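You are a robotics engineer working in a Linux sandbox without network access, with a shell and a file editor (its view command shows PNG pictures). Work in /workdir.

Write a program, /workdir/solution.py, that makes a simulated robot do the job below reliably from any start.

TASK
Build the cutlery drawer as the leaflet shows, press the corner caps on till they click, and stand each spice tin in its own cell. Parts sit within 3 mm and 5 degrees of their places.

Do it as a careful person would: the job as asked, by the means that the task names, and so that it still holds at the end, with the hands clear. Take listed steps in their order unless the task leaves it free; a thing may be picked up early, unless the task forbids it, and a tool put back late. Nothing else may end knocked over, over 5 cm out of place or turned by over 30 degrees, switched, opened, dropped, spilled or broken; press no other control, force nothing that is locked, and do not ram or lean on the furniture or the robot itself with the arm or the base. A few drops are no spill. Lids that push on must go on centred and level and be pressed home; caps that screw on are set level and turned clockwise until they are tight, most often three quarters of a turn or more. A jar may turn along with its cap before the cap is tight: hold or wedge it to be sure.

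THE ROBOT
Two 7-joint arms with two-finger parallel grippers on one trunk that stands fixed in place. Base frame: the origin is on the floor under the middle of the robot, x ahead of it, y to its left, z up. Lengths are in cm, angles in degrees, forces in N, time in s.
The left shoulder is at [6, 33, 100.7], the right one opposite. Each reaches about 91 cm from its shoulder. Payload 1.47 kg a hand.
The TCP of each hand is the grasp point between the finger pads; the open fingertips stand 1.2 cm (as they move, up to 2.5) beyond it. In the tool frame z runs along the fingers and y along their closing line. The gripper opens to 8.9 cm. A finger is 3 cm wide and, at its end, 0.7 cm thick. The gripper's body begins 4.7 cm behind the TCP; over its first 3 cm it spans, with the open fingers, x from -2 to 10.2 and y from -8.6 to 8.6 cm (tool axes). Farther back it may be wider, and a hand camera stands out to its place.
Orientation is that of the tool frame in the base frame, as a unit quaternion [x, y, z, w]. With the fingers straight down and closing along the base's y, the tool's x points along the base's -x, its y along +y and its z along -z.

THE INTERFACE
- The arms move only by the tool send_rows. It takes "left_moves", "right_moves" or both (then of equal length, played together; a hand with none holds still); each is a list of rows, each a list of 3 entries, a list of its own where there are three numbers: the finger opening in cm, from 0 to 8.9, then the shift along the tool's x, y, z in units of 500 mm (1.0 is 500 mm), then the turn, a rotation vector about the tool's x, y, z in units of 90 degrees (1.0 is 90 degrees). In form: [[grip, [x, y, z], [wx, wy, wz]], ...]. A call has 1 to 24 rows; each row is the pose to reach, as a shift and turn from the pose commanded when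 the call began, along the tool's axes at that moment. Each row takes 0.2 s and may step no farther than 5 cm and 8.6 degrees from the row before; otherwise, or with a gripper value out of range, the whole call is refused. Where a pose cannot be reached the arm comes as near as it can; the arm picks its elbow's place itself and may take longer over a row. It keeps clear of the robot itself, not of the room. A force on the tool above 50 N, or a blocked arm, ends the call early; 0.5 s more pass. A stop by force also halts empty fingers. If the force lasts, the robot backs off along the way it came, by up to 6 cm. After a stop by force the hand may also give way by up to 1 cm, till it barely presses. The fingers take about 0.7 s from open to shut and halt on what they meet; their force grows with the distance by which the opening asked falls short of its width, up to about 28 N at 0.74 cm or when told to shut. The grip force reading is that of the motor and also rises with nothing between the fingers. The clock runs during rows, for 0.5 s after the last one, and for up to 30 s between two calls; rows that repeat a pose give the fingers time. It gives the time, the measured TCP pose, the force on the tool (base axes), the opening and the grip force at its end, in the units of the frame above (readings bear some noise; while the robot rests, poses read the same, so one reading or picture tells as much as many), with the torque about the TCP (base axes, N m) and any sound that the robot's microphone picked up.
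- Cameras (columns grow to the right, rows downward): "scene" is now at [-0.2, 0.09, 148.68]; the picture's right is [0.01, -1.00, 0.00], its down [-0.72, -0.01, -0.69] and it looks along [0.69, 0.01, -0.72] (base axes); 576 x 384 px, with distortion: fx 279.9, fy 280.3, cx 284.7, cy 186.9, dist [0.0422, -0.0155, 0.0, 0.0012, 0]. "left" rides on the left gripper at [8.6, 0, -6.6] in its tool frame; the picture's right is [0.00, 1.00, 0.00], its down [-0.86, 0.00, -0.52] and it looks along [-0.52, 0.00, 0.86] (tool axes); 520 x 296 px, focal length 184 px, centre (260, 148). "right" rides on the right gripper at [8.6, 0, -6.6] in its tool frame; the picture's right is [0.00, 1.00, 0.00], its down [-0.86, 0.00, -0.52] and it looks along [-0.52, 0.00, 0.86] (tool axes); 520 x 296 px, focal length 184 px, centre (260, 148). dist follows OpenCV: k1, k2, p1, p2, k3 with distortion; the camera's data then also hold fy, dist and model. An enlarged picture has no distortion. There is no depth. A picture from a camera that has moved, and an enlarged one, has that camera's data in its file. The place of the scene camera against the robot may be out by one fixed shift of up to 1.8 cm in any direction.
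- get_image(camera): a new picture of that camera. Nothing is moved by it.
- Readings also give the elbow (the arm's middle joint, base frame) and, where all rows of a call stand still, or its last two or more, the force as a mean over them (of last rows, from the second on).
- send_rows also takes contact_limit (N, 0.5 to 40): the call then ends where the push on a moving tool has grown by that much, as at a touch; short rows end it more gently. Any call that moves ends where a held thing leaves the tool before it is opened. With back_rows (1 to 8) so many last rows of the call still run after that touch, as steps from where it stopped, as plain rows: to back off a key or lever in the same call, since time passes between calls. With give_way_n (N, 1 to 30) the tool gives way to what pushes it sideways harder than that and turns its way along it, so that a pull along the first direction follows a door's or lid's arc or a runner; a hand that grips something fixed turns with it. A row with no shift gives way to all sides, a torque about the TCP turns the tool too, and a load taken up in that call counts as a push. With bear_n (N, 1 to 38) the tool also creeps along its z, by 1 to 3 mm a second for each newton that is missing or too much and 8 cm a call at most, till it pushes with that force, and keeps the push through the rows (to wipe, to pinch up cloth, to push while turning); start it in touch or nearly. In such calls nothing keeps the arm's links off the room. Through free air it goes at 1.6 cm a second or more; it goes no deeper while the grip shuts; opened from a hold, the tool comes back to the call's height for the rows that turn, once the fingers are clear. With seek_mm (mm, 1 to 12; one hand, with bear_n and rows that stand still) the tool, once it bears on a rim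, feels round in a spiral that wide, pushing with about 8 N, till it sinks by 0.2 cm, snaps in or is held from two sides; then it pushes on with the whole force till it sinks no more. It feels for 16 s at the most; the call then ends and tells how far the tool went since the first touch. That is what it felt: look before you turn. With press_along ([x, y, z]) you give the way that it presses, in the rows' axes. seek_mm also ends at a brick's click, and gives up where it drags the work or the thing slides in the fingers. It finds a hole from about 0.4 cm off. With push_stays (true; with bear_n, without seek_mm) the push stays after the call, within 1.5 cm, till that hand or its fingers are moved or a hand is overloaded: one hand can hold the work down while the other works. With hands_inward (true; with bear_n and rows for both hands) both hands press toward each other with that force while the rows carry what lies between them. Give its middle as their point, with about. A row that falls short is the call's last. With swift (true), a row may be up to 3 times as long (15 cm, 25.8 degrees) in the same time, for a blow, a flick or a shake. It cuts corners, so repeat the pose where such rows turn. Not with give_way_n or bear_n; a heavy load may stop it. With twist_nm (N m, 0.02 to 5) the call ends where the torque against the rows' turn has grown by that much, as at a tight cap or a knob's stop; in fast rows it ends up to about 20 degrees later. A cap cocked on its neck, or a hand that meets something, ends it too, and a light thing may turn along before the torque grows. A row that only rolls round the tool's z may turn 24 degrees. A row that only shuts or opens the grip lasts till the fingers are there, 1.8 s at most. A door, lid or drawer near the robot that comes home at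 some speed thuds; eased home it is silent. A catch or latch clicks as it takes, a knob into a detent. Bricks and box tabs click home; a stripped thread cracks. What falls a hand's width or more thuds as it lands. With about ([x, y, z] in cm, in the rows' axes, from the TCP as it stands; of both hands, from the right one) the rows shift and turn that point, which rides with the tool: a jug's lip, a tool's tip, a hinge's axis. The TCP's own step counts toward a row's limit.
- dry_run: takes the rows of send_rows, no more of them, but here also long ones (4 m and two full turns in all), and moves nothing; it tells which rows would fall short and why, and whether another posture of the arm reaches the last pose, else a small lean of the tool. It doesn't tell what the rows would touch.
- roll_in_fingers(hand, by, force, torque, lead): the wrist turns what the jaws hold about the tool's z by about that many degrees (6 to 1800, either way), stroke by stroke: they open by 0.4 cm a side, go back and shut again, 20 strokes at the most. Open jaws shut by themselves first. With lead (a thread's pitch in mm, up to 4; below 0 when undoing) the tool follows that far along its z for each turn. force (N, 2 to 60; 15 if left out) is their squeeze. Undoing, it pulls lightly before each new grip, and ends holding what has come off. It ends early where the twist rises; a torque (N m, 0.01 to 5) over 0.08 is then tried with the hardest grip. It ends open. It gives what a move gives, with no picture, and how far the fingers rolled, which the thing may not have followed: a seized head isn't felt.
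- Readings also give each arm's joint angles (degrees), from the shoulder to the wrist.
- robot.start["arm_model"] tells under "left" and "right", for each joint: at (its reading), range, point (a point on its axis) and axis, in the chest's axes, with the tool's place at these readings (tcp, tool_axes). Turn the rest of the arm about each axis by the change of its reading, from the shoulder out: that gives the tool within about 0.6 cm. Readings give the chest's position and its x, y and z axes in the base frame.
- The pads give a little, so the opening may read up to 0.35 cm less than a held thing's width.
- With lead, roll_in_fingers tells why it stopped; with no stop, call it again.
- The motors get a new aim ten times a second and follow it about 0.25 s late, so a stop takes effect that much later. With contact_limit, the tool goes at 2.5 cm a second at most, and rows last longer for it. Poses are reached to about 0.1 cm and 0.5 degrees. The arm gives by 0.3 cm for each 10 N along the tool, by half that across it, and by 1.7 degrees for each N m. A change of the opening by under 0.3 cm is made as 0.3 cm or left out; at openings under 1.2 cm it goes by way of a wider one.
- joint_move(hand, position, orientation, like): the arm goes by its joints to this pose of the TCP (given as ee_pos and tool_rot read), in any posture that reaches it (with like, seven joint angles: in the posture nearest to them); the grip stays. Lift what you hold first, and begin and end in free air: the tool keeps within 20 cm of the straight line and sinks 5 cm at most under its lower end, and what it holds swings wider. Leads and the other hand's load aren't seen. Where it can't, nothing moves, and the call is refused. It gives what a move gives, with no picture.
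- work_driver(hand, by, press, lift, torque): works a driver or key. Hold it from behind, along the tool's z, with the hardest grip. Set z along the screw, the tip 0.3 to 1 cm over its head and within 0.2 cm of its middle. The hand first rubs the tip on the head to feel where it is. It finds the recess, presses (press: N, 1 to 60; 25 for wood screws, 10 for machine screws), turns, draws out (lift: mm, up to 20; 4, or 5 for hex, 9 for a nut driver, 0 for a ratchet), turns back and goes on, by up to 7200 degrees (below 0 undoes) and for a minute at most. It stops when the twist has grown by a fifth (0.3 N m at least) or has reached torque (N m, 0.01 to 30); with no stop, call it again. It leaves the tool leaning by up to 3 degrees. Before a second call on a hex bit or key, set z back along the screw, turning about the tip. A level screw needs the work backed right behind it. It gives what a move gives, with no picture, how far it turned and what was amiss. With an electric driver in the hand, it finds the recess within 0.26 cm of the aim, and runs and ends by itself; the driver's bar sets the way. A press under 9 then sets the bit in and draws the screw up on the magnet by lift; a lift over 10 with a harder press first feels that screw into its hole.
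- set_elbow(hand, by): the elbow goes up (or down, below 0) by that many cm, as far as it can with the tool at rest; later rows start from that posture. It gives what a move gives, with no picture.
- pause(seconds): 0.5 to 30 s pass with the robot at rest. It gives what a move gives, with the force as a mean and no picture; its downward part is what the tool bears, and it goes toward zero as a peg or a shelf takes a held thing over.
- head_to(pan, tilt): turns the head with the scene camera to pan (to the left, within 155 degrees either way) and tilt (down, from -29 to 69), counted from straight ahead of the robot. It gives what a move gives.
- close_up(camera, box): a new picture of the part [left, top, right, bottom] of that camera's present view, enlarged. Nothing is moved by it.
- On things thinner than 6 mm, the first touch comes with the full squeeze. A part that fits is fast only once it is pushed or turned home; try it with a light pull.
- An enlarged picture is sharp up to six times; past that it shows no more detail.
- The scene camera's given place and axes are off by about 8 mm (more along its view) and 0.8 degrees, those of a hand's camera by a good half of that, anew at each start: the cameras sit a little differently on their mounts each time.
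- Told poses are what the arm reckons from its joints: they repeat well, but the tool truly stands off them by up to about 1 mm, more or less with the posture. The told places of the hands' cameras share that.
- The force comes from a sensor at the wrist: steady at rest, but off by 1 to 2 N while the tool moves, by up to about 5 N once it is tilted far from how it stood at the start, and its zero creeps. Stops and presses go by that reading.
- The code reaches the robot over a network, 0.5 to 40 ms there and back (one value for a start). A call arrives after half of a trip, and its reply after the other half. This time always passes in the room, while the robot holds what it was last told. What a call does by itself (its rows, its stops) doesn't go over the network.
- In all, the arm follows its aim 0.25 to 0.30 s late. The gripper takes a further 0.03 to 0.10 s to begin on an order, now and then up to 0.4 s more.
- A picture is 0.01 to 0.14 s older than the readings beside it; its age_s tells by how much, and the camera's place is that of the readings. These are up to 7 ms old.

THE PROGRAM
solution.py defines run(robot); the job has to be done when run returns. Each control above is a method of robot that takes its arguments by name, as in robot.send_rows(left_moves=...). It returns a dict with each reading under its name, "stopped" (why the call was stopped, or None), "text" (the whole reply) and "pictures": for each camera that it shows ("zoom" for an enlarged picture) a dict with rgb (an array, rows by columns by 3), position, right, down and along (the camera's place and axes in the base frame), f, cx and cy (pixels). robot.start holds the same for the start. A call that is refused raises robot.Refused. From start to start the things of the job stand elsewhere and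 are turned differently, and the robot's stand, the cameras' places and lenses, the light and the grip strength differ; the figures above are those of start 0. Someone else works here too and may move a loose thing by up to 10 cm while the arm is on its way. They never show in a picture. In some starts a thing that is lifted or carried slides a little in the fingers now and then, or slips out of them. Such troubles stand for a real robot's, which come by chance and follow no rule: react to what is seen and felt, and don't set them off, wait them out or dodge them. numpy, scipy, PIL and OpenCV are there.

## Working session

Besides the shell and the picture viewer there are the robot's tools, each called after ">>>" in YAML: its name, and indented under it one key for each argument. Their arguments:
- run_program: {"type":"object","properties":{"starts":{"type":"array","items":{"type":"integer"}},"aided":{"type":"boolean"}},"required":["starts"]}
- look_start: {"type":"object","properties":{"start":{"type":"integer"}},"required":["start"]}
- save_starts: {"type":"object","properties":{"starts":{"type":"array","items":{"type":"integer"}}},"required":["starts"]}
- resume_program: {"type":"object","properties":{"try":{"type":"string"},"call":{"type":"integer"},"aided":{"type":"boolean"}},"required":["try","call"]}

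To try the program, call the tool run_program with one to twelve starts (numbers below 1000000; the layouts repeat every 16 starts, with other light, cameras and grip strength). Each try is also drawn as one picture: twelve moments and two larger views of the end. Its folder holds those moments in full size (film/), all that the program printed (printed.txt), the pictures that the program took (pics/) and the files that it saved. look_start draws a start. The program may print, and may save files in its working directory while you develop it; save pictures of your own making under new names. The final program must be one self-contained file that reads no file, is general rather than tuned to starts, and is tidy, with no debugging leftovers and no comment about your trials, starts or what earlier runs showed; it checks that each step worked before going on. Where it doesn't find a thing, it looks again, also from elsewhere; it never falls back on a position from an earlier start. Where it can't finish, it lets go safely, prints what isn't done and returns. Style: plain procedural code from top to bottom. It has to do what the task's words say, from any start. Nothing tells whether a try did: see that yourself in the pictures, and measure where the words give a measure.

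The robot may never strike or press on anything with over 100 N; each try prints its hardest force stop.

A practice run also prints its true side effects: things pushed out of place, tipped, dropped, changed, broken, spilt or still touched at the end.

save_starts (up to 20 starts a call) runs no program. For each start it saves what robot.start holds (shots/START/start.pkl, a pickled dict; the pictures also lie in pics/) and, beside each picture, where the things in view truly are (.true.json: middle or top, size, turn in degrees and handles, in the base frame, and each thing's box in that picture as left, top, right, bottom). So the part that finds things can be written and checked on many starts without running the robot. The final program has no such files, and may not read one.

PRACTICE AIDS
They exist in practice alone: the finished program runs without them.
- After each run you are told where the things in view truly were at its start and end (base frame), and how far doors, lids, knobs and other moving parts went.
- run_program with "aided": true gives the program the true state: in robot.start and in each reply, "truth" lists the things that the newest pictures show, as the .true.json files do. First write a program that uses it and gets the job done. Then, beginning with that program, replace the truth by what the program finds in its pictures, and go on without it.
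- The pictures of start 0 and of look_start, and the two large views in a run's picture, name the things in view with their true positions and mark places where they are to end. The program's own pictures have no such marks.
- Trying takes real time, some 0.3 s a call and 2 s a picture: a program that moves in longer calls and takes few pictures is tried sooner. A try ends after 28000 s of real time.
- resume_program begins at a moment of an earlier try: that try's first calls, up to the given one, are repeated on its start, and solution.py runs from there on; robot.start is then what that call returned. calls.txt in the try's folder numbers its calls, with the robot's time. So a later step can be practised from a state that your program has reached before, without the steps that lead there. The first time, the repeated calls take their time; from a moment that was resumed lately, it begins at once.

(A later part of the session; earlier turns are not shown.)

```bash
cd /workdir && cat src/c_motion.py src/d_look.py
```

```text
# ---------------------------------------------------------------- moving the arms

CRUISE = 18.5       # TCP height over the table at which a hand clears everything
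state = {}          # the robot, its latest readings and all that has been found out so far


class Setback(Exception):
    """A step did not work; it may be tried again."""


def call(control, **arguments):
    try:
        reply = getattr(state["robot"], control)(**arguments)
    except state["robot"].Refused as refusal:
        raise Setback(f"{control} was refused: {refusal}") from refusal
    state["reading"].update(reply)
    state["heard"] += [line for line in reply["text"].splitlines() if line.startswith("heard")]
    dbg_call(control, arguments, reply)  #DBG
    return reply


def reading(hand, name):
    return np.array(state["reading"][f"{hand}_{name}"], float)


def hand_pose(hand):
    pose = frame(*reading(hand, "ee_pos"))
    pose[:3, :3] = Rotation.from_quat(reading(hand, "tool_rot")).as_matrix()
    return pose


def aim(hand):
    return state["aim"][hand]


def shoulder(hand):
    return np.add(state["reading"]["chest position"], state["reading"]["arm_model"][hand]["point"][0])


def strain(hand, pose):
    """How awkward a pose is for the arm; infinite where it is out of reach."""
    flange = pose[:3, 3] - 24.7 * pose[:3, 2] - shoulder(hand)
    along = flange @ pose[:3, 2]
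    wrist = np.hypot(along, np.sqrt(flange @ flange - along ** 2) - 7.6)
    turn = abs(wrapped(heading_of(pose) - np.degrees(np.arctan2(flange[1], flange[0]))))
    if not 24 < wrist < 64.3 or turn > 125 or pose[1, 3] * SIDE[hand] < -20:
        return np.inf
    return max(0, wrist - 57) ** 2 / 8 + max(0, 44 - wrist) ** 2 / 40 + max(0, turn - 70) ** 2 / 500


def line(start, goal, pace=4.5):
    """Poses on the straight way to the goal, in steps that begin and end gently."""
    shift, angles = goal[:3, 3] - start[:3, 3], tool_angles(start)
    turn = tool_angles(goal) - angles
    count = int(np.ceil(max(np.linalg.norm(shift) / pace, np.linalg.norm(turn) / 7.5, 1)))
    steps = np.cumsum([1] if count == 1 else [0.5] + [1] * (count - 1) + [0.5]) / count
    return [tool_pose(start[:3, 3] + s * shift, *(angles + s * turn)) for s in steps]


def follow(paths, **options):
    """Plays paths of equal length with one hand or both, and keeps track of each arm's aim.
    Tells why they stopped early, if they did."""
    length = min(len(path) for path in paths.values())
    for begin in range(0, length, 24):
        moves = {}
        for hand, path in paths.items():
            steps = [difference(aim(hand), pose) for pose in path[begin:begin + 24]]
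            moves[f"{hand}_moves"] = [[state["opening"][hand], list(s[:3] / 50), list(s[3:] / 90)] for s in steps]
        reply = call("send_rows", **moves, **options)
        stopped = reply["stopped"]
        for hand, path in paths.items():
            rows = [aim(hand)] + path[begin:begin + 24]
            if "out of reach" in reply["text"] and not is_near(rows[-1], hand_pose(hand), 0.5, 2):
                state["aim"][hand], stopped = hand_pose(hand), "out of reach"
            elif "on the row's line" in reply["text"]:
                state["aim"][hand] = nearest_on(rows, reading(hand, "ee_pos"))
            else:
                state["aim"][hand] = hand_pose(hand) if "commanded pose" in reply["text"] else rows[-1]
            dbg_aim(hand, len(rows) - 1)  #DBG
        if "left the tool" in reply["text"]:
            raise Setback("it slipped out of the fingers")
        if stopped:
            return stopped
    return None


def nearest_on(path, point):
    poses = []
    for start, end in zip(path, path[1:]):
        step = end[:3, 3] - start[:3, 3]
        poses.append(frame(*step * np.clip((point - start[:3, 3]) @ step / (step @ step + 1e-9), 0, 1)) @ start)
    return min(poses, key=lambda pose: np.linalg.norm(pose[:3, 3] - point))


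def glide(hand, *goals, by_way_of=(), pace=4.5, rest=0, **options):
    """Goes straight from goal to goal; the arm takes aims in whole millimetres."""
    path = [aim(hand), *by_way_of]
    for goal in goals:
        path += line(path[-1], frame(*(goal[:3, 3].round(1) - goal[:3, 3])) @ goal, pace)
    return follow({hand: path[1:] + path[-1:] * rest}, **options)


def move(hand, *goals, **options):
    """A move through free air, which nothing should stop."""
    stopped = glide(hand, *goals, **options)
    if stopped:
        raise Setback(f"the {hand} arm was stopped: {stopped}")


def trim(hand, goal, **options):
    """Moves to a goal nearby and takes out what is left of the error there."""
    move(hand, goal, rest=2, **options)
    for _ in range(2):
        error = goal[:3, 3] - reading(hand, "ee_pos")
        if abs(error).max() > 0.085:
            move(hand, frame(*0.7 * error * (abs(error) > 0.085)) @ aim(hand), rest=1)
    if not is_near(hand_pose(hand), goal, 0.4, 1.6):
        raise Setback(f"the {hand} arm does not reach its goal")


def set_opening(hand, opening):
    state["opening"][hand] = min(opening, WIDE_OPEN)
    glide(hand, rest=2)


def at_cruise(pose):
    lowest = min(pose[2, 3], moved(pose, gripper_points(0))[:, 2].min() + 3)
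    return raised(pose, max(0, state["table"] + CRUISE - lowest))


def untangle(hand):
    """Brings the arm back to its plain posture, elbow up, where it has wound away from that."""
    joints = np.abs(reading(hand, "joint angles"))
    if max(joints[0], joints[2], joints[4]) < 105 and joints[6] < 130:
        return
    glide(hand, at_cruise(aim(hand)))
    glide(hand, tool_pose([58, 38 * SIDE[hand], state["table"] + 28], 0, 10))
    if hand_pose(hand)[2, 3] < state["table"] + CRUISE:
        raise Setback(f"the {hand} arm does not get clear of the table")
    go_home(hand)


def go_home(hand):
    home = tool_pose([58, 40 * SIDE[hand], hand_pose(hand)[2, 3]], 0, 10)
    call("joint_move", hand=hand, position=list(home[:3, 3]), like=[0, 0, 0, 115, 0, 55, 0],
         orientation=list(Rotation.from_matrix(home[:3, :3]).as_quat()))
    state["aim"][hand] = home


def make_room(hand, goal):
    if hand_pose(OTHER[hand])[1, 3] * -SIDE[hand] < 28 + max(0, goal[1, 3] * -SIDE[hand]):
        park(OTHER[hand])


def correct_aim(hand):
    """Stops shift the arm's own aim a little, so in free air the one kept here is drawn toward the measured pose."""
    if not is_near(aim(hand), hand_pose(hand), 1, 4):
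        raise Setback(f"the {hand} arm does not reach its goal")
    state["aim"][hand] = aim(hand) @ twist(np.clip(0.3 * difference(aim(hand), hand_pose(hand)), -0.3, 0.3))


def travel(hand, goal, opening):
    """Takes an empty hand up to a clear height, across and down to the goal."""
    make_room(hand, goal)
    untangle(hand)
    if opening != state["opening"][hand] and hand_pose(hand)[2, 3] < state["table"] + CRUISE - 4:
        move(hand, at_cruise(aim(hand)))
    state["opening"][hand] = opening
    low = [at_cruise(pose) for pose in (aim(hand), goal) if pose[2, 3] < state["table"] + CRUISE - 0.5]
    move(hand, *low, goal, rest=4)
    correct_aim(hand)


def park(hand):
    untangle(hand)
    move(hand, at_cruise(aim(hand)), tool_pose([60, 46 * SIDE[hand], state["table"] + 25], 0, 15))


# ---------------------------------------------------------------- finding things
# A thing is a dict with its kind and pose. state["loose"] lists those that wait on the table,
# state["built"] holds those in the drawer by name, with poses in the frame of its floor.

RACK_BASE = 0.4
RACK_BOXES = np.array([(-6.4, 6.4, -1.85, 1.85, -RACK_BASE, 0)]
                      + [(x - 1.1, x + 1.1, *ys, 0, 2) for x in (-4.5, 4.5) for ys in ((-1.85, -0.5), (0.5, 1.85))])
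LEVEL = (0.01, 0.01)
CELL = 0.125
ON_FLOOR = np.float32([-0.3, -0.3, -0.4])
STORES = [("right", ("rail", "divider")), ("right", tuple(TIN_YS)),
          ("left", ("long wall", "short wall")), ("left", ("post", "cap"))]
WORK_AREA = (51, -58), (95, 58)
LOOKOUTS = [(68, 23), (68, 31), (57, 38), (70, 42), (85, 36), (55, 24), (84, 22), (60, 49), (78, 49)]


def take_picture(hand, points=None, margin=1.0):
    """A picture by the hand's camera; with points, one enlarged round them."""
    if points is None:
        shot = call("get_image", camera=hand)["pictures"][hand]
    else:
        lens = state["lens"][hand]
        size = np.array(lens["rgb"].shape[1::-1], float)
        view = {"camera": hand_pose(hand) @ state["mount"][hand], "f": lens["f"], "centre": [lens["cx"], lens["cy"]]}
        spread = np.reshape(points, (-1, 1, 3)) + margin * np.vstack([np.eye(3), -np.eye(3)])
        pixels = np.clip(project(view, spread).reshape(-1, 2), 0, size)
        half = size / 2 * np.clip((np.ptp(pixels, axis=0) / size).max(), 1 / 5, 0.9)
        middle = np.clip((pixels.min(axis=0) + pixels.max(axis=0)) / 2, half, size - half)
        shot = call("close_up", camera=hand, box=np.r_[middle - half, middle + half].tolist())["pictures"]["zoom"]
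    tool = hand_pose(hand)
    axes = np.array([shot["right"], shot["down"], shot["along"]]).T
    tool[:3, :3] = Rotation.from_matrix(axes @ CAMERA_MOUNT[:3, :3].T).as_matrix()
    return {"rgb": np.asarray(shot["rgb"], np.float32), "f": shot["f"],
            "centre": np.array([shot["cx"], shot["cy"]]) - 0.5, "camera": tool @ state["mount"][hand],
            "fingers": (tool, gripper_boxes(reading(hand, "opening")))}


def look_down(hand, x, y, height, heading=0.0):
    """Puts the camera at a height over a spot of the table, or as near as the arm gets, for a picture."""
    options = []
    for back in (0, 3, 6, 10, 15, 25):
        for tilt in range(22, 56, 3):
            pose = tool_pose([0, 0, 0], heading, tilt)
            toward = shoulder(hand)[:2] - [x, y]
            spot = np.r_[[x, y] + back * toward / np.linalg.norm(toward), state["table"] + height]
            pose[:3, 3] = spot - (pose @ CAMERA_MOUNT)[:3, 3]
            options.append((strain(hand, pose) + back + abs(tilt - 31) / 5, pose))
    travel(hand, min(options, key=first)[1], WIDE_OPEN)
    return take_picture(hand)


def find_floor(hand):
    """The rough pose of the bare drawer floor; its known size tells the table's height."""
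    for x, y in ((60, 0), (62, 14), (56, -12), (72, 5)):
        move(hand, tool_pose([x, y * SIDE[hand], 102], 0, 28), rest=2)
        picture = take_picture(hand)
        eye = picture["camera"][:3, 3]
        places = [place for depth in np.geomspace(27, 52, 27)
                  for place in search(picture, "floor", eye[2] - depth, range(-21, 22, 3), eye, 17, 1, cell=0.5)]
        _, pose = max(places, key=first, default=(0, frame()))
        pose, share = fit([picture], SHAPES["floor"]["outline"], [], pose, (1, 1, 1, 1, 1, 3), 1.2)
        dbg("floor", max(p[0] for p in places), show(pose), share)  #DBG
        if share > 0.7:
            return frame(*pose[:3, 3], yaw_of(pose))
    raise Setback("the drawer floor was not found")


def calibrate(hand, floor):
    """Finds how the camera sits on the hand, and the floor's exact pose, from several views of the floor."""
    form, pictures = SHAPES["floor"], []
    for aside, heading, tilt, distance in ((17, 0, 31, 26), (5, 25, 22, 28), (0, 0, 6, 27), (0, -25, 46, 26),
                                           (-15, 0, 31, 26), (0, -60, 28, 23), (0, -90, 14, 27), (0, -90, 40, 27)):
        pose = tool_pose([0, 0, 0], heading * SIDE[hand], tilt)
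        pose[:3, 3] = moved(floor, [-1, aside * SIDE[hand], FLOOR_TOP]) - moved(pose @ CAMERA_MOUNT, [0, 0, distance])
        if strain(hand, pose) < np.inf:
            travel(hand, pose, 1.5)
            pictures.append(take_picture(hand))

    def views(values):
        return [dict(p, camera=p["fingers"][0] @ CAMERA_MOUNT @ twist(values[:6])) for p in pictures]

    def errors(values):
        return np.concatenate([edge_errors(p, frame(*values[6:]), t) for p, t in zip(views(values), traces)])

    values = np.r_[np.zeros(6), floor[:3, 3], yaw_of(floor)]
    for reach in (18, 9, 4, 2, 2):
        traces = [trace_edges(p, frame(*values[6:]), form["outline"], reach, [], form["tint"]) for p in views(values)]
        values = least_squares(errors, values, loss="cauchy", f_scale=reach / 6).x
    dbg("calibrate", hand, values, np.median(abs(errors(values))), len(pictures))  #DBG
    if len(pictures) < 4 or np.median(abs(errors(values))) > 0.4:
        raise Setback(f"the {hand} camera's views of the drawer floor disagree")
    state["mount"][hand] = CAMERA_MOUNT @ twist(values[:6])
    state["drawer"] = frame(*values[6:])
    state["table"] = state["table as seen"][hand] = values[8]


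def drawer_solids(*without):
    return [(state["drawer"] @ part["pose"], SHAPES[part["kind"]]["boxes"])
            for name, part in state["built"].items() if name not in without]


def obstacles(without=None):
    loose = [(thing["pose"], SHAPES[thing["kind"]]["boxes"]) for thing in state["loose"] if thing is not without]
    return loose + [(pose, RACK_BOXES) for pose in state["racks"]] + drawer_solids()


def cells_of(points):
    return np.clip((points[..., :2] + [0, 80]) / CELL, 0, 160 / CELL - 1).astype(np.int32)


def relief_of(solids, spread):
    """A map of the height of the table and the solids on it, these made wider or slimmer by spread."""
    relief = np.full((int(160 / CELL),) * 2, state["table"], np.float32)
    blocks = [moved(pose, box_points(box, np.inf)) for pose, boxes in solids for box in boxes]
    for corners in sorted(blocks, key=lambda corners: corners[:, 2].max()):
        cv2.fillConvexPoly(relief, cv2.convexHull(cells_of(corners)), corners[:, 2].max())
    brush = cv2.getStructuringElement(cv2.MORPH_ELLIPSE, (2 * round(abs(spread) / CELL) + 1,) * 2)
    return (cv2.dilate if spread > 0 else cv2.erode)(relief, brush)


def ground(relief, points):
    cells = cells_of(points)
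    return relief[cells[..., 1], cells[..., 0]]


def top_colour(picture, kind, pose):
    spots = [(x, y, SHAPES[kind]["height"] - 0.5) for x in (-0.8, 0, 0.8) for y in (-0.8, 0, 0.8)]
    return np.median(colours_at(picture, project(picture, moved(pose, spots))[None])[0], axis=0)


def colour_fits(picture, kind, pose):
    """Whether a lid or cap has the colour of its kind."""
    red, green, blue = top_colour(picture, kind, pose) + 10
    dark = green < 1.09 * (red + blue) / 2 and 0.72 < red / blue < 1.42 and green < 165
    return {"paprika": red > 1.7 * green, "turmeric": green > 1.6 * blue and green < red < 1.6 * green,
            "basil": green > 1.35 * max(red, blue), "pepper": dark, "cap": dark}.get(kind, True)


def measure(hand, kind, guess, reach, slack, solids=(), wide=None):
    """Fits a part in enlarged pictures, of a board's two halves or of a small part as a whole."""
    form = SHAPES[kind]
    points = form["edges"][:, :3]
    if kind in BOARDS:
        wide = wide or take_picture(hand)
        marks = points[abs(form["edges"][:, 4]) > 0.9]
        marks = marks[in_sight(wide, moved(guess, marks), solids)]
        ends = marks[[marks[:, 0].argmin(), marks[:, 0].argmax()]] if len(marks) else []
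        pictures = [wide] + [take_picture(hand, moved(guess, end), 4.0) for end in ends]
    else:
        pictures = [take_picture(hand, moved(guess, points), 0.6 + reach)]
    edges = telling_edges(kind, guess, pictures[0])
    pose, share = fit(pictures, edges, form["boxes"], guess, slack, reach, solids)
    edges = form["outline"] if kind == "post" else edges
    shares = []
    for across in (False, True):
        traces = [trace_edges(p, pose, edges[(abs(edges[:, 4]) > 0.7) == across],
                              max(3, 1.3 * ROUNDING * scale_of(p, pose, edges)), [(pose, form["boxes"]), *solids])
                  for p in pictures]
        shares.append(sum(t[3].sum() for t in traces) / max(sum(len(t[3]) for t in traces), 4))
    dbg_fit(kind, pictures, dict(form, edges=edges), guess, pose, share, shares, solids)  #DBG
    return pose, min(*shares, share + 0.1 * (kind not in BOARDS)) * colour_fits(pictures[-1], kind, pose)


def measure_standing(hand, kind, guess, reach, wide=None):
    slack = (0.4, 0.2, 0.005, 1.5, 0.02, 1) if kind in BOARDS else (0.6, 0.6, 0.04, *LEVEL, 8)
    return measure(hand, kind, guess, reach, slack, wide=wide)


def scan(hand, kinds, x, y, radius):
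    """Looks down on a spot and renews the list of the loose things of these kinds round it."""
    picture = look_down(hand, x, y, 31 if kinds[0] in BOARDS else 27)
    candidates = []
    for kind in kinds:
        foot = state["table as seen"][hand]
        if kind in BOARDS:
            places = search(picture, kind, foot + RACK_BASE, np.arange(-4, 4.1, 0.5), (x, y), radius, 4)
        else:
            yaws = range(0, SHAPES[kind]["period"], 10)
            places = search(picture, kind, foot, yaws, (x, y), radius, 2 if kind in TIN_YS else 5)
            places = [place for place in places if not over_drawer(place[1][:3, 3], 0)]
            if over_drawer([x, y, foot], radius):
                inside = search(picture, kind, foot + FLOOR_TOP, yaws, (x, y), radius, 6, tint=ON_FLOOR)
                places += [place for place in inside if over_drawer(place[1][:3, 3], -2.5)]
        candidates += [(score, kind, pose) for score, pose in places if score > (0.5 if kind == "post" else 0.37)]
    found = []
    for score, kind, pose in sorted(candidates, key=first, reverse=True):
        if not any(overlap(thing, pose) for thing in found):
            dbg("  candidate", kind, score, show(pose))  #DBG
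            pose, share = measure_standing(hand, kind, pose, 0.3 if kind in BOARDS else 0.5, picture)
            if share > 0.7:
                found.append({"kind": kind, "pose": pose})
    state["loose"] = found + [thing for thing in state["loose"]
                              if not any(overlap(thing, new["pose"]) for new in found)
                              and not (thing["kind"] in kinds and max(abs(thing["pose"][:2, 3] - [x, y])) < 3)]
    dbg("scan", x, y, [(t["kind"], show(t["pose"])) for t in found])  #DBG
    return found


def over_drawer(point, margin):
    return np.all(abs(moved(inverse(state["drawer"]), point)[:2]) < SHAPES["floor"]["boxes"][0, [1, 3]] + margin)


def overlap(thing, pose):
    half = SHAPES[thing["kind"]]["outline"][:, :2].max(axis=0)
    return np.all(abs(difference(thing["pose"], pose)[:2]) < half + 1.1)


def loose(kind):
    return [thing for thing in state["loose"] if thing["kind"] == kind]


def slots(hand):
    """Where boards stand or stood in the rack on a hand's side."""
    return [pose for pose in state["racks"] if pose[1, 3] * SIDE[hand] > 0]


def survey(hand, kinds, wanted):
    """Looks over the hand's side of the table, from one spot after another, till all wanted are seen."""
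    spots = LOOKOUTS if kinds[0] in BOARDS else LOOKOUTS[2:] + LOOKOUTS[:2]
    for x, y in spots:
        if all(len(loose(kind)) >= count for kind, count in wanted.items()):
            return
        scan(hand, kinds, x, y * SIDE[hand], 7 if spots is LOOKOUTS else 12.5)


def track_drawer(hand, pictures, other_guesses=()):
    """Renews the drawer's pose from the edges of the floor and of all that stands on it."""
    edges = []
    for part in state["built"].values():
        own = SHAPES[part["kind"]]["edges" if part["kind"] == "floor" else "outline"]
        edges.append(np.c_[moved(part["pose"], own[:, :3]), own[:, 3:] @ part["pose"][:3, :3].T])
    edges = np.vstack(edges)
    for guess in (state["drawer"], *other_guesses):
        guess = frame(*guess[:2, 3], state["table as seen"][hand], yaw_of(guess))
        solids = [(guess @ part["pose"], SHAPES[part["kind"]]["boxes"]) for part in state["built"].values()]
        seen = edges[np.any([in_sight(p, moved(guess, edges[:, :3]), solids) for p in pictures], axis=0)]
        pose, share = fit(pictures, seen, [], guess, (0.3, 0.3, 0.03, *LEVEL, 1), 0.5, held_solids(hand))
        dbg_fit("drawer", pictures, {"edges": seen, "boxes": []}, guess, pose, share, [], held_solids(hand))  #DBG
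        if share > 0.7:
            state["drawer"] = pose
            return
    raise Setback("the drawer is not where it was")


def held_solids(hand):
    held = state["held"].get(hand)
    return [(hand_pose(hand) @ held["pose"], SHAPES[held["kind"]]["boxes"])] if held else []
```

```bash
cd /workdir && cat src/d_stray.py src/e_handle.py
```

```text
# ---------------------------------------------------------------- finding a part in any pose
# Many poses are tried: the part's silhouette has to lie, in all views, on edges that no known thing explains.

SECTORS = 8
ROUGH, FINE, MARKED = range(3)
CUBE_TURNS = Rotation.create_group("O").as_matrix().round()
NOTCHES = {"long wall": (DIVIDER_YS, 6, 4), "short wall": ([RAIL_X], 6, 4),
           "rail": (DIVIDER_YS, 6, 3), "divider": ([RAIL_X], 0, 3.1)}
UP, NO_FACE = np.array([0, 0, 1]), np.zeros(3)


def prism(sides, height):
    """The edges of a convex prism, each as its ends and the normals of the two faces that meet there."""
    sides, top = np.array(sides, float), height * UP
    normals = np.cross(sides[:, 1] - sides[:, 0], UP)
    return [edge for (a, b), normal, previous in zip(sides, normals, np.roll(normals, 1, axis=0))
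            for edge in ((a, b, normal, -UP), (a + top, b + top, normal, UP), (a, a + top, normal, previous))]


def marks(kind):
    """The edges that tell which way round a part is."""
    def on_face(segments, normal):
        return [(np.array(a), np.array(b), normal, NO_FACE) for a, b in segments]

    if kind in BOARDS:
        xs, mouth, base = NOTCHES[kind]
        return [edge for x in xs for side in (-SLOT, SLOT) for y in (-0.4, 0.4)
                for edge in on_face([((x + side, y, mouth), (x + side, y, base))], (0, y, 0))]
    if kind == "post":
        return (prism(square(0.55, POST_HEIGHT), STUD_TOP - POST_HEIGHT)
                + on_face(ring(POST_SECTION, POST_HEIGHT), UP) + on_face(ring(POST_SECTION, 0) + square(0.45, 0), -UP)
                + on_face([((POST, y, 0), (POST, y, POST_HEIGHT)) for y in (-SLOT, SLOT)], (1, 0, 0))
                + on_face([((x, -POST, 0), (x, -POST, POST_HEIGHT)) for x in (-SLOT, SLOT)], (0, -1, 0)))
    return on_face(square(0.62, 0), -UP) if kind == "cap" else []


@lru_cache
def edge_pieces(kind, detail):
    """Short pieces of a part's edges: their middles, their spans and their two normals."""
    x, y = SHAPES[kind]["size"][:2] / 2 - [EAR * (kind in OAK), 0]
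    edges = prism(circle(x, 0, 30) if kind in TIN_YS else rectangle(-x, x, -y, y, 0), SHAPES[kind]["height"])
    pieces = []
    for a, b, *normals in edges + marks(kind) * (detail == MARKED):
        count = int((1.6 if detail == ROUGH else 3.2) * np.linalg.norm(b - a) ** 0.5)
        pieces += [(a + (b - a) * (k + 0.5) / count, (b - a) / count, *normals) for k in range(count)]
    return np.float32(pieces).transpose(1, 2, 0)


def render(picture, solids):
    """The solids as the camera would see them: their depth, and their faces in arbitrary colours."""
    size = picture["rgb"].shape[1::-1]
    rays = np.dstack([(np.dstack(np.meshgrid(*map(np.arange, size))) - picture["centre"]) / picture["f"],
                      np.ones(size[::-1])])
    depth, faces = np.full(size[::-1], 1e3, np.float32), np.zeros(rays.shape, np.float32)
    for pose, boxes in solids:
        view = inverse(pose) @ picture["camera"]
        for box in boxes:
            corners = np.clip(project(picture, moved(pose, box_points(box, np.inf))), 0, size).astype(int)
            (left, top), (right, bottom) = corners.min(axis=0), corners.max(axis=0) + 2
            window = np.s_[top:bottom, left:right]
            hits = (box.reshape(3, 2).T - view[:3, 3])[:, None, None] / (rays[window] @ view[:3, :3].T + 1e-9)
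            enter, leave = hits.min(axis=0).max(axis=2), hits.max(axis=0).min(axis=2)
            shows = (0 < enter) & (enter < np.minimum(leave, depth[window]))
            depth[window][shows] = enter[shows]
            faces[window][shows] = state["dice"].uniform(0, 255, (3, 3))[hits.min(axis=0).argmax(axis=2)[shows]]
    return depth, faces


def edge_distances(rgb):
    """For each sector of directions, how far each pixel is from an edge that runs that way."""
    shade = cv2.GaussianBlur(200 * np.log(rgb + 25), (0, 0), 0.7)
    dx, dy = cv2.Sobel(shade, -1, 1, 0), cv2.Sobel(shade, -1, 0, 1)
    edges = cv2.Canny(dx.astype(np.int16), dy.astype(np.int16), 25, 50, L2gradient=True) > 0
    sectors = np.arctan2(-2 * (dx * dy).sum(axis=2), (dy * dy - dx * dx).sum(axis=2)) * SECTORS / 2 / np.pi
    return np.array([cv2.distanceTransform(np.uint8(~edges | (abs(wrapped(sectors - k, SECTORS)) > 0.9)), cv2.DIST_L2, 5)
                     for k in range(SECTORS)]).clip(0, 99)


def evidence(picture, solids):
    """A picture with the depth of the known things, and a blurred and a sharp map of the merit of edges."""
    depth, faces = render(picture, [picture["fingers"], *solids])
    depth[cv2.dilate(np.uint8(depth < 13), np.ones((9, 9), np.uint8), borderValue=1) > 0] = 0
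    distances, known = edge_distances(picture["rgb"]), edge_distances(faces) < 2.1
    fresh = [cv2.distanceTransform(layer, cv2.DIST_L2, 5).clip(0, 99) for layer in np.uint8((distances > 0) | known)]
    merits = []
    for width in (4.5, 1.6):
        nearness = np.exp(-np.square(fresh) / width ** 2)
        clutter = np.array([cv2.blur(layer, (25, 25)) for layer in nearness])
        merits.append(np.maximum(nearness - 0.3 - 0.7 * clutter, np.where(known, 0, -1), dtype=np.float32))
    return dict(picture, depth=depth, merits=merits)


def merit_of(poses, kind, views, detail):
    """For each pose, the merit of the part's visible edges and their length, both summed over the views."""
    middles, spans, *normals = edge_pieces(kind, detail)
    merit = length = 0
    for view in views:
        seen = np.float32(inverse(view["camera"]) @ poses)
        turns, shifts = seen[:, :3, :3].transpose(1, 0, 2), seen[:, :3, 3].T[..., None]
        points, steps, eyes = turns @ middles + shifts, turns @ spans, -(turns * shifts).sum(axis=0)
        one, other = (eyes @ normal > (middles * normal).sum(axis=0) for normal in normals)
        flat = points[:2] / np.maximum(points[2], 1)
        dx, dy = steps[:2] - flat * steps[2]
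        u, v = (np.clip(flat[k] * view["f"] + float(view["centre"][k] + 0.5), 0, view["depth"].shape[1 - k] - 1)
                .astype(np.int32) for k in (0, 1))
        sectors = np.rint(np.arctan2(dy, dx) * (SECTORS / np.pi)).astype(np.int32) % SECTORS
        lengths = np.sqrt(dx * dx + dy * dy) * (one != other) * (points[2] < view["depth"][v, u] + 0.6)
        merit += (view["merits"][min(detail, FINE)][sectors, v, u] * lengths).sum(axis=1)
        length += lengths.sum(axis=1)
    return merit, length


def heights_over(relief, poses, kind):
    """How far the part would be, in each pose, above what is under it."""
    skin = SHAPES[kind]["skin"] if kind in BOARDS else edge_pieces(kind, MARKED)[0].T
    points = skin @ poses[:, :3, :3].transpose(0, 2, 1) + poses[:, None, :3, 3]
    return (points[..., 2] - ground(relief, points)).min(axis=1)


def poses_from(kind, centres, turns):
    poses = np.tile(np.eye(4), (len(turns), 1, 1))
    poses[:, :3, :3], poses[:, :3, 3] = turns, centres - turns @ SHAPES[kind]["centre"]
    return poses


def look_alikes(kind, pose):
    """The poses in which a part fills the same room."""
    size = SHAPES[kind]["size"]
    turns = CUBE_TURNS[np.all(abs(CUBE_TURNS) @ size == size, axis=1)]
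    return poses_from(kind, centre_of(kind, pose), pose[:3, :3] @ turns)


def random_poses(kind, spot, radius, count):
    """Poses on the table round a spot, up to wall height over it; some lie on a face and some lean."""
    dice = state["dice"]
    turns = dice.choice(CUBE_TURNS[CUBE_TURNS[:, 2, 0] == 0] if kind in BOARDS else CUBE_TURNS, count)
    lean = dice.uniform(-1, 1, (count, 3)) * ([45, 15, 15] if kind in BOARDS else 45) * dice.integers(2, size=(count, 3))
    turns = (Rotation.from_euler("z", dice.uniform(0, 360, (count, 1)), degrees=True).as_matrix() @ turns
             @ Rotation.from_rotvec(lean, degrees=True).as_matrix())
    spots = dice.uniform(*np.clip([spot[:2] - radius, spot[:2] + radius], *WORK_AREA), (count, 2))
    heights = state["table"] + 8 * dice.random(count) ** 1.5 + abs(turns[:, 2]) @ SHAPES[kind]["size"] / 2
    return poses_from(kind, np.c_[spots, heights], turns)


def best_pose(kind, views, poses):
    """Lets the best of some poses climb by ever smaller random steps; those that float or sink in lose merit."""
    slim, wide, size = relief_of(obstacles(), -0.25), relief_of(obstacles(), 0.5), SHAPES[kind]["size"]
    levers = np.r_[1, 1, 1, np.sqrt(size @ size - size ** 2) / 2]

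    def merits(poses, detail):
        values = np.concatenate([merit_of(poses[k:k + 999], kind, views, detail)[0] for k in range(0, len(poses), 999)])
        if detail == ROUGH:
            return values
        unreal = np.maximum(-heights_over(slim, poses, kind), heights_over(wide, poses, kind)) - 0.15
        unreal = np.clip(0.3 * unreal + (poses[:, 0, 3] < WORK_AREA[0][0] - 4), 0, 0.6)
        return values + abs(values) * (0.015 * (poses[:, 2, 2] + poses[:, 0, 0] * (kind in BOARDS)) - unreal)

    values = merits(poses, ROUGH)
    for count, detail, step, rounds in ((1000, ROUGH, 0.6, 5), (300, ROUGH, 0.35, 5), (100, FINE, 0.25, 12),
                                        (3, MARKED, 0.12, 15), (3, MARKED, 0.04, 25)):
        poses = poses[np.argsort(-values)[:count]]
        if detail == MARKED:
            poses = np.vstack([look_alikes(kind, pose) for pose in poses])
        for _ in range(rounds):
            poses = np.repeat(poses, 12, axis=0)
            nudges = state["dice"].standard_t(3, (len(poses), 6)) * state["dice"].integers(2, size=(len(poses), 6))
            nudges *= step / levers
            nudges[::12] = 0
            centres = poses[:, :3] @ np.c_[SHAPES[kind]["centre"] + nudges[:, :3], np.ones(len(poses))][..., None]
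            poses = poses_from(kind, centres[..., 0], poses[:, :3, :3] @ Rotation.from_rotvec(nudges[:, 3:]).as_matrix())
            values = merits(poses, detail).reshape(-1, 12)
            poses, values = poses[12 * np.arange(len(values)) + values.argmax(axis=1)], values.max(axis=1)
    return poses[values.argmax()]


def lid_end_up(kind, views, pose):
    """A tin's pose with the lid at the end that has the lid's colour."""
    def likeness(pose):
        return pose[2, 2] + sum(colour_fits(view, kind, pose) - top_colour(view, kind, pose).mean() / 500
                                for view in views)

    return max(look_alikes(kind, pose), key=likeness)


def look_round(spot, margin=None):
    """Four views of a spot from different sides, enlarged where a margin round it is given."""
    hand, views = "left" if spot[1] > 0 else "right", []
    for dx, dy in ((-3, 12), (-11, 1), (-3, -12), (4, -1)):
        picture = look_down(hand, spot[0] + dx, spot[1] + dy * SIDE[hand], 31)
        views.append(evidence(take_picture(hand, spot, margin) if margin else picture, obstacles()))
    return views


def find_stray(kind, known):
    """The pose of a part that is known to be where it was last, or else is somewhere round there or farther off."""
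    size, last = SHAPES[kind]["size"], state["last seen"]
    spots = [np.array([x, y, state["table"]]) for x in (60, 78) for y in (-42, -21, 0, 21, 42)]
    for spot in [last] + sorted(spots, key=lambda spot: np.linalg.norm(spot - last)):
        views = [] if known else look_round(spot)
        for _ in range(2 + known):
            middle, seeds = spot, []
            if views:
                pose = best_pose(kind, views, random_poses(kind, spot, 20, 300000))
                middle, seeds = centre_of(kind, pose), [pose]
                dbg_stray("rough", kind, views, pose)  #DBG
                if merit_of(pose[None], kind, views, FINE)[0] < 0.3 * size.sum():
                    break
            close = look_round(middle, None if kind in BOARDS else 9)
            pose = best_pose(kind, close, np.array([*seeds, *random_poses(kind, middle, 2 + size.max() / 4, 60000)]))
            pose = lid_end_up(kind, close, pose) if kind in TIN_YS else pose
            merit, length = merit_of(pose[None], kind, close, FINE)
            dbg_stray("close", kind, close, pose)  #DBG
            if merit > 0.1 * length + 0.2 * size.sum() and any(colour_fits(view, kind, pose) for view in close):
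                return pose
            views, known = (look_round(spot) if known else views) + close, False
    raise Setback(f"the {kind} was not found")


# ---------------------------------------------------------------- choosing a grip

GRIP_SPOTS = {"long wall": (0, -2, -4), "rail": (0, -2, -4, -5.5), "short wall": (0, -2, -3.5), "divider": (2.2,)}


def grip_width(kind, grip=frame()):
    return SHAPES[kind]["size"][abs(grip[:3, 1]).argmax()].round(2)


def grasp(kind, heading, tilt, along, lowest):
    """The tool's pose in a part's frame, with the fingers' lowest corner at the given height."""
    pose = tool_pose([0, 0, 0], 0, tilt)
    pose[:3, 3] = [along - pose[0, 2], 0, lowest - moved(pose, [-1.5, 0, fingertip(grip_width(kind))])[2]]
    return frame(yaw=heading) @ pose


@lru_cache
def grasps(kind):
    """All ways to hold a standing part, each with a cost. The camera must see a board's notch or end."""
    if kind in BOARDS:
        return [(1.5 * abs(along) + abs(tilt - 36) / 5, grasp(kind, 0, tilt, along, 2.9))
                for along in GRIP_SPOTS[kind] for tilt in range(36, 55, 3)]
    spots = {"post": [(0, 0, 3.0), (4, 0, 4.2)], "cap": [(0, 0, 0.3), (4, 0.8, 0.6)]}.get(kind, [(0, 0, 6.3)])
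    return [(cost + abs(tilt - 22) / 15, grasp(kind, heading, tilt, along, lowest)) for cost, along, lowest in spots
            for heading in range(0, 360, 15 if kind in TIN_YS else 90) for tilt in range(0, 71, 5)]


def clearance(pose, opening, solids):
    """The least distance between the gripper and the solids, as far as it is under 1 cm."""
    points = moved(pose, gripper_points(opening))
    points = points[points[:, 2] < max(solid[2, 3] + boxes[:, 5].max() for solid, boxes in solids) + 1]
    least = 1.0
    for solid, boxes in solids:
        local = (points - solid[:3, 3]) @ solid[:3, :3]
        near = local[np.all((local > boxes[:, ::2].min(axis=0) - 1) & (local < boxes[:, 1::2].max(axis=0) + 1), axis=1)]
        outside = np.maximum(np.maximum(boxes[:, ::2] - near[:, None], near[:, None] - boxes[:, 1::2]), 0)
        least = np.linalg.norm(outside, axis=2).min(initial=least)
    return least


def best_grip(kind, start, targets, solids, grips):
    """The least awkward way to take a part at start and put it at one of the targets, which are pairs
    of an extra cost and a pose: (cost, hand, grasp, target), with an infinite cost where there is none."""
    options = []
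    for hand in SIDE:
        for cost, grip in grips:
            cost += strain(hand, start @ grip)
            if cost < np.inf:
                options += [(cost + strain(hand, end @ grip) + extra, hand, grip, end) for extra, end in targets]
    best, crowding = (np.inf, None, None, None), {}
    for cost, hand, grip, target in sorted(options, key=first):
        for pose in (start @ grip, target @ grip):
            if cost < best[0]:
                key = (pose.round(1) + 0.0).tobytes()
                if key not in crowding:
                    room = clearance(pose, grip_width(kind, grip) + 0.8, solids)
                    failures = sum(is_near(blocked, pose, 1, 7) for blocked in state["blocked"])
                    crowding[key] = np.inf if room < 0.1 or failures > 1 else 12 * max(0, 0.7 - room) + 10 * failures
                cost += crowding[key]
        if cost < best[0]:
            best = cost, hand, grip, target
    return best


def same_places(kind, pose):
    return [(0, pose @ frame(yaw=yaw)) for yaw in range(0, 360, max(SHAPES[kind]["period"], 15))]


def plan(thing, place):
    """How to bring a part to its place in the drawer: (cost, hand, grasp, target, is it the place).
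    Where one grip won't do, a post or cap is first stood in the middle of the drawer floor."""
    def best(start, targets):
        return best_grip(thing["kind"], start, targets, solids, grasps(thing["kind"]))

    solids, places = obstacles(thing), same_places(thing["kind"], state["drawer"] @ place)
    direct = best(thing["pose"], places)
    if direct[0] > 12 and thing["kind"] in ("post", "cap"):
        spots = [state["drawer"] @ frame(-1, 0, FLOOR_TOP, yaw) for yaw in range(0, 360, 30)]
        relay = best(thing["pose"], [(best(spot, places)[0] + 6, spot) for spot in spots])
        if relay[0] < direct[0]:
            return *relay, False
    return *direct, True


# ---------------------------------------------------------------- taking and carrying

IN_PLANE = np.array([1, 0, 1, 0, 1, 0])     # the ways in which a part can slide between the pads


def take_on(thing):
    """Makes a thing the part at hand: should it go astray, it is looked for from where it was last."""
    state["loose"] = [other for other in state["loose"] if other is not thing]
    state["last seen"] = centre_of(thing["kind"], thing["pose"])


def shut_on(hand, kind, pose, grip):
    """Moves the open fingers round a part and shuts them."""
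    goal, width = pose @ grip, grip_width(kind, grip)
    state["blocked"].append(goal)
    trim(hand, goal, contact_limit=6)
    set_opening(hand, 0)
    if abs(reading(hand, "opening") - width + 0.1) > 0.4:
        set_opening(hand, width + 1.2)
        raise Setback(f"the fingers did not get hold of the {kind}")
    state["blocked"].pop()
    grip = grip @ twist(difference(goal, hand_pose(hand)) * IN_PLANE)
    state["held"][hand] = {"kind": kind, "pose": inverse(grip), "width": width}
    dbg("picked", kind, reading(hand, "opening"), reading(hand, "gripper_force"))  #DBG


def pick(hand, thing, grip):
    """Looks once more from just above a standing thing, takes it and lifts it."""
    kind, width = thing["kind"], grip_width(thing["kind"])
    hover = 4.5 if kind in BOARDS or kind == "post" else 3.5
    travel(hand, raised(thing["pose"] @ grip, hover), width + (1.0 if kind in BOARDS else 2.0))
    seen, share = measure_standing(hand, kind, thing["pose"], 0.4)
    if share < 0.65:
        state["blocked"].append(thing["pose"] @ grip)
        raise Setback(f"the {kind} is not where it was")
    pose = frame(*seen[:3, 3], yaw_of(seen))
    if kind in BOARDS:
        pose[:2, 3] += ((seen - pose) @ grip)[:2, 3]
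    else:
        set_opening(hand, width + 0.8)
    move(hand, raised(pose @ grip, hover))
    shut_on(hand, kind, pose, grip)
    state["held"][hand]["origin"] = pose
    move(hand, raised(aim(hand), 2), pace=1.0)


def still_holds(hand):
    return reading(hand, "opening") > 0.4


def check_hold(hand):
    """Looks whether the held part has slid down in the fingers, and renews its pose there."""
    held = state["held"][hand]
    kind, form = held["kind"], SHAPES[held["kind"]]
    mark = [{"divider": 12.8, "short wall": RAIL_X}.get(kind, DIVIDER_YS[0]), 0, WALL_HEIGHT]
    points, margin = (mark, 2.5) if kind in BOARDS else (form["skin"], 1.2)
    picture = take_picture(hand, moved(hand_pose(hand) @ held["pose"], points), margin)
    pose = picture["fingers"][0] @ held["pose"]
    fits = [(*fit([picture], telling_edges(kind, pose, picture), form["boxes"], pose @ frame(z=-drop),
                  (0.02, 0.05, 0.5, 0.02, 0.02, 0.3), 0.3), drop) for drop in (0, 0.6, 1.2, 1.8)]
    seen, share, _ = max(fits, key=lambda found: found[1] - found[2] / 5)
    slide = -difference(pose, seen)[2]
    dbg_fit("held " + kind, [picture], form, pose, seen, share, [], [])  #DBG
    dbg("SLID" if slide > 0.3 else "hold", kind, slide, share)  #DBG
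    if not still_holds(hand) or (kind in BOARDS and (share < 0.5 or slide > 0.9)):
        raise Setback(f"the {kind} has slid in the fingers")
    if share > 0.75:
        held["pose"] = held["pose"] @ inverse(pose) @ seen @ frame(z=0.1 if slide > 0.3 else slide)


def carry(hand, *goals):
    """Carries the held part to a goal. It keeps back from the table's front edge and as low as it may:
    should it slip, it has to pass under the fingers."""
    held = state["held"][hand]
    make_room(hand, goals[-1])
    way = [aim(hand)]
    for goal in goals:
        way += line(way[-1], goal, 2.8)
    relief, rows = relief_of(obstacles(), 1.6), np.arange(len(way))
    heights = np.full(len(way), -np.inf)
    heights[[0, -1]] = way[0][2, 3], way[-1][2, 3]
    for row in rows:
        inland = state["drawer"][0, 3] - 6 - (way[row] @ held["pose"])[0, 3]
        way[row] = frame(np.clip(inland, 0, min(row, rows[-1] - row))) @ way[row]
        gripper = moved(way[row], gripper_points(held["width"]))
        part = moved(way[row] @ held["pose"], SHAPES[held["kind"]]["skin"])
        lifts = (np.max(ground(relief, gripper) + 1 - gripper[:, 2]),
                 ground(relief, part).max() + np.ptp(part[:, 2]) + 0.5 - gripper[:, 2].min())
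        heights[row] = max(heights[row], way[row][2, 3] + max(lifts))
    heights = np.minimum(np.maximum.accumulate(heights), np.maximum.accumulate(heights[::-1])[::-1])
    heights = np.max(heights - 2.5 * abs(rows - rows[:, None]), axis=1)
    way = [raised(pose, height - pose[2, 3]) for pose, height in zip(way, heights)]
    move(hand, goals[-1], by_way_of=line(aim(hand), way[0], 3.5) + way[1:], pace=3.5, rest=4)
    correct_aim(hand)


def tool_for(hand, target):
    return target @ inverse(state["held"][hand]["pose"])


def part_with(hand):
    held = state["held"].pop(hand)
    state["last seen"] = centre_of(held["kind"], hand_pose(hand) @ held["pose"])
    return held


def release(hand):
    set_opening(hand, part_with(hand)["width"] + 0.9)
    move(hand, raised(aim(hand), 4.5), pace=1.5, rest=3)


def gap_to(hand, target):
    return hand_pose(hand)[2, 3] - tool_for(hand, target)[2, 3]


def lower(hand, target, height, **options):
    """Moves the held part straight down to a height over the target."""
    return glide(hand, raised(aim(hand), tool_for(hand, target)[2, 3] + height - aim(hand)[2, 3]), **options)


def set_down(hand, target, force):
    """Lowers the held part till it bears on something. Tells how far above the target it then is."""
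    if gap_to(hand, target) < 0.7 or not lower(hand, target, 0.5, pace=0.35, contact_limit=force):
        lower(hand, target, -0.3 - 0.05 * force, pace=0.1, contact_limit=force)
    dbg("set_down", gap_to(hand, target), reading(hand, "wrist_force"))  #DBG
    return gap_to(hand, target)


def sweep(hand, centre, away, size):
    """Rubs the held part to and fro on what it bears on, so that it finds the gap."""
    loop = np.array([(0.4 * away, 0, 0), (0.6 * away, 1, 0), (0.6 * away, -1, 0), (0, 0, 0)])
    shifts = moved(frame(yaw=yaw_of(centre)), loop * size)
    move(hand, *[frame(*shift) @ centre for shift in shifts], pace=0.2, rest=2)


def put_down(hand, target):
    """Carries the held part to a free spot or slot and stands it there."""
    state["blocked"].append(tool_for(hand, target))
    carry(hand, raised(tool_for(hand, target), 6))
    trim(hand, raised(tool_for(hand, target), 4.5))
    if set_down(hand, target, 6) > 0.8 and state["held"][hand]["kind"] in BOARDS:
        sweep(hand, raised(aim(hand), -0.2), 0, 0.35)
        set_down(hand, target, 10)
    release(hand)
    state["blocked"].pop()
```

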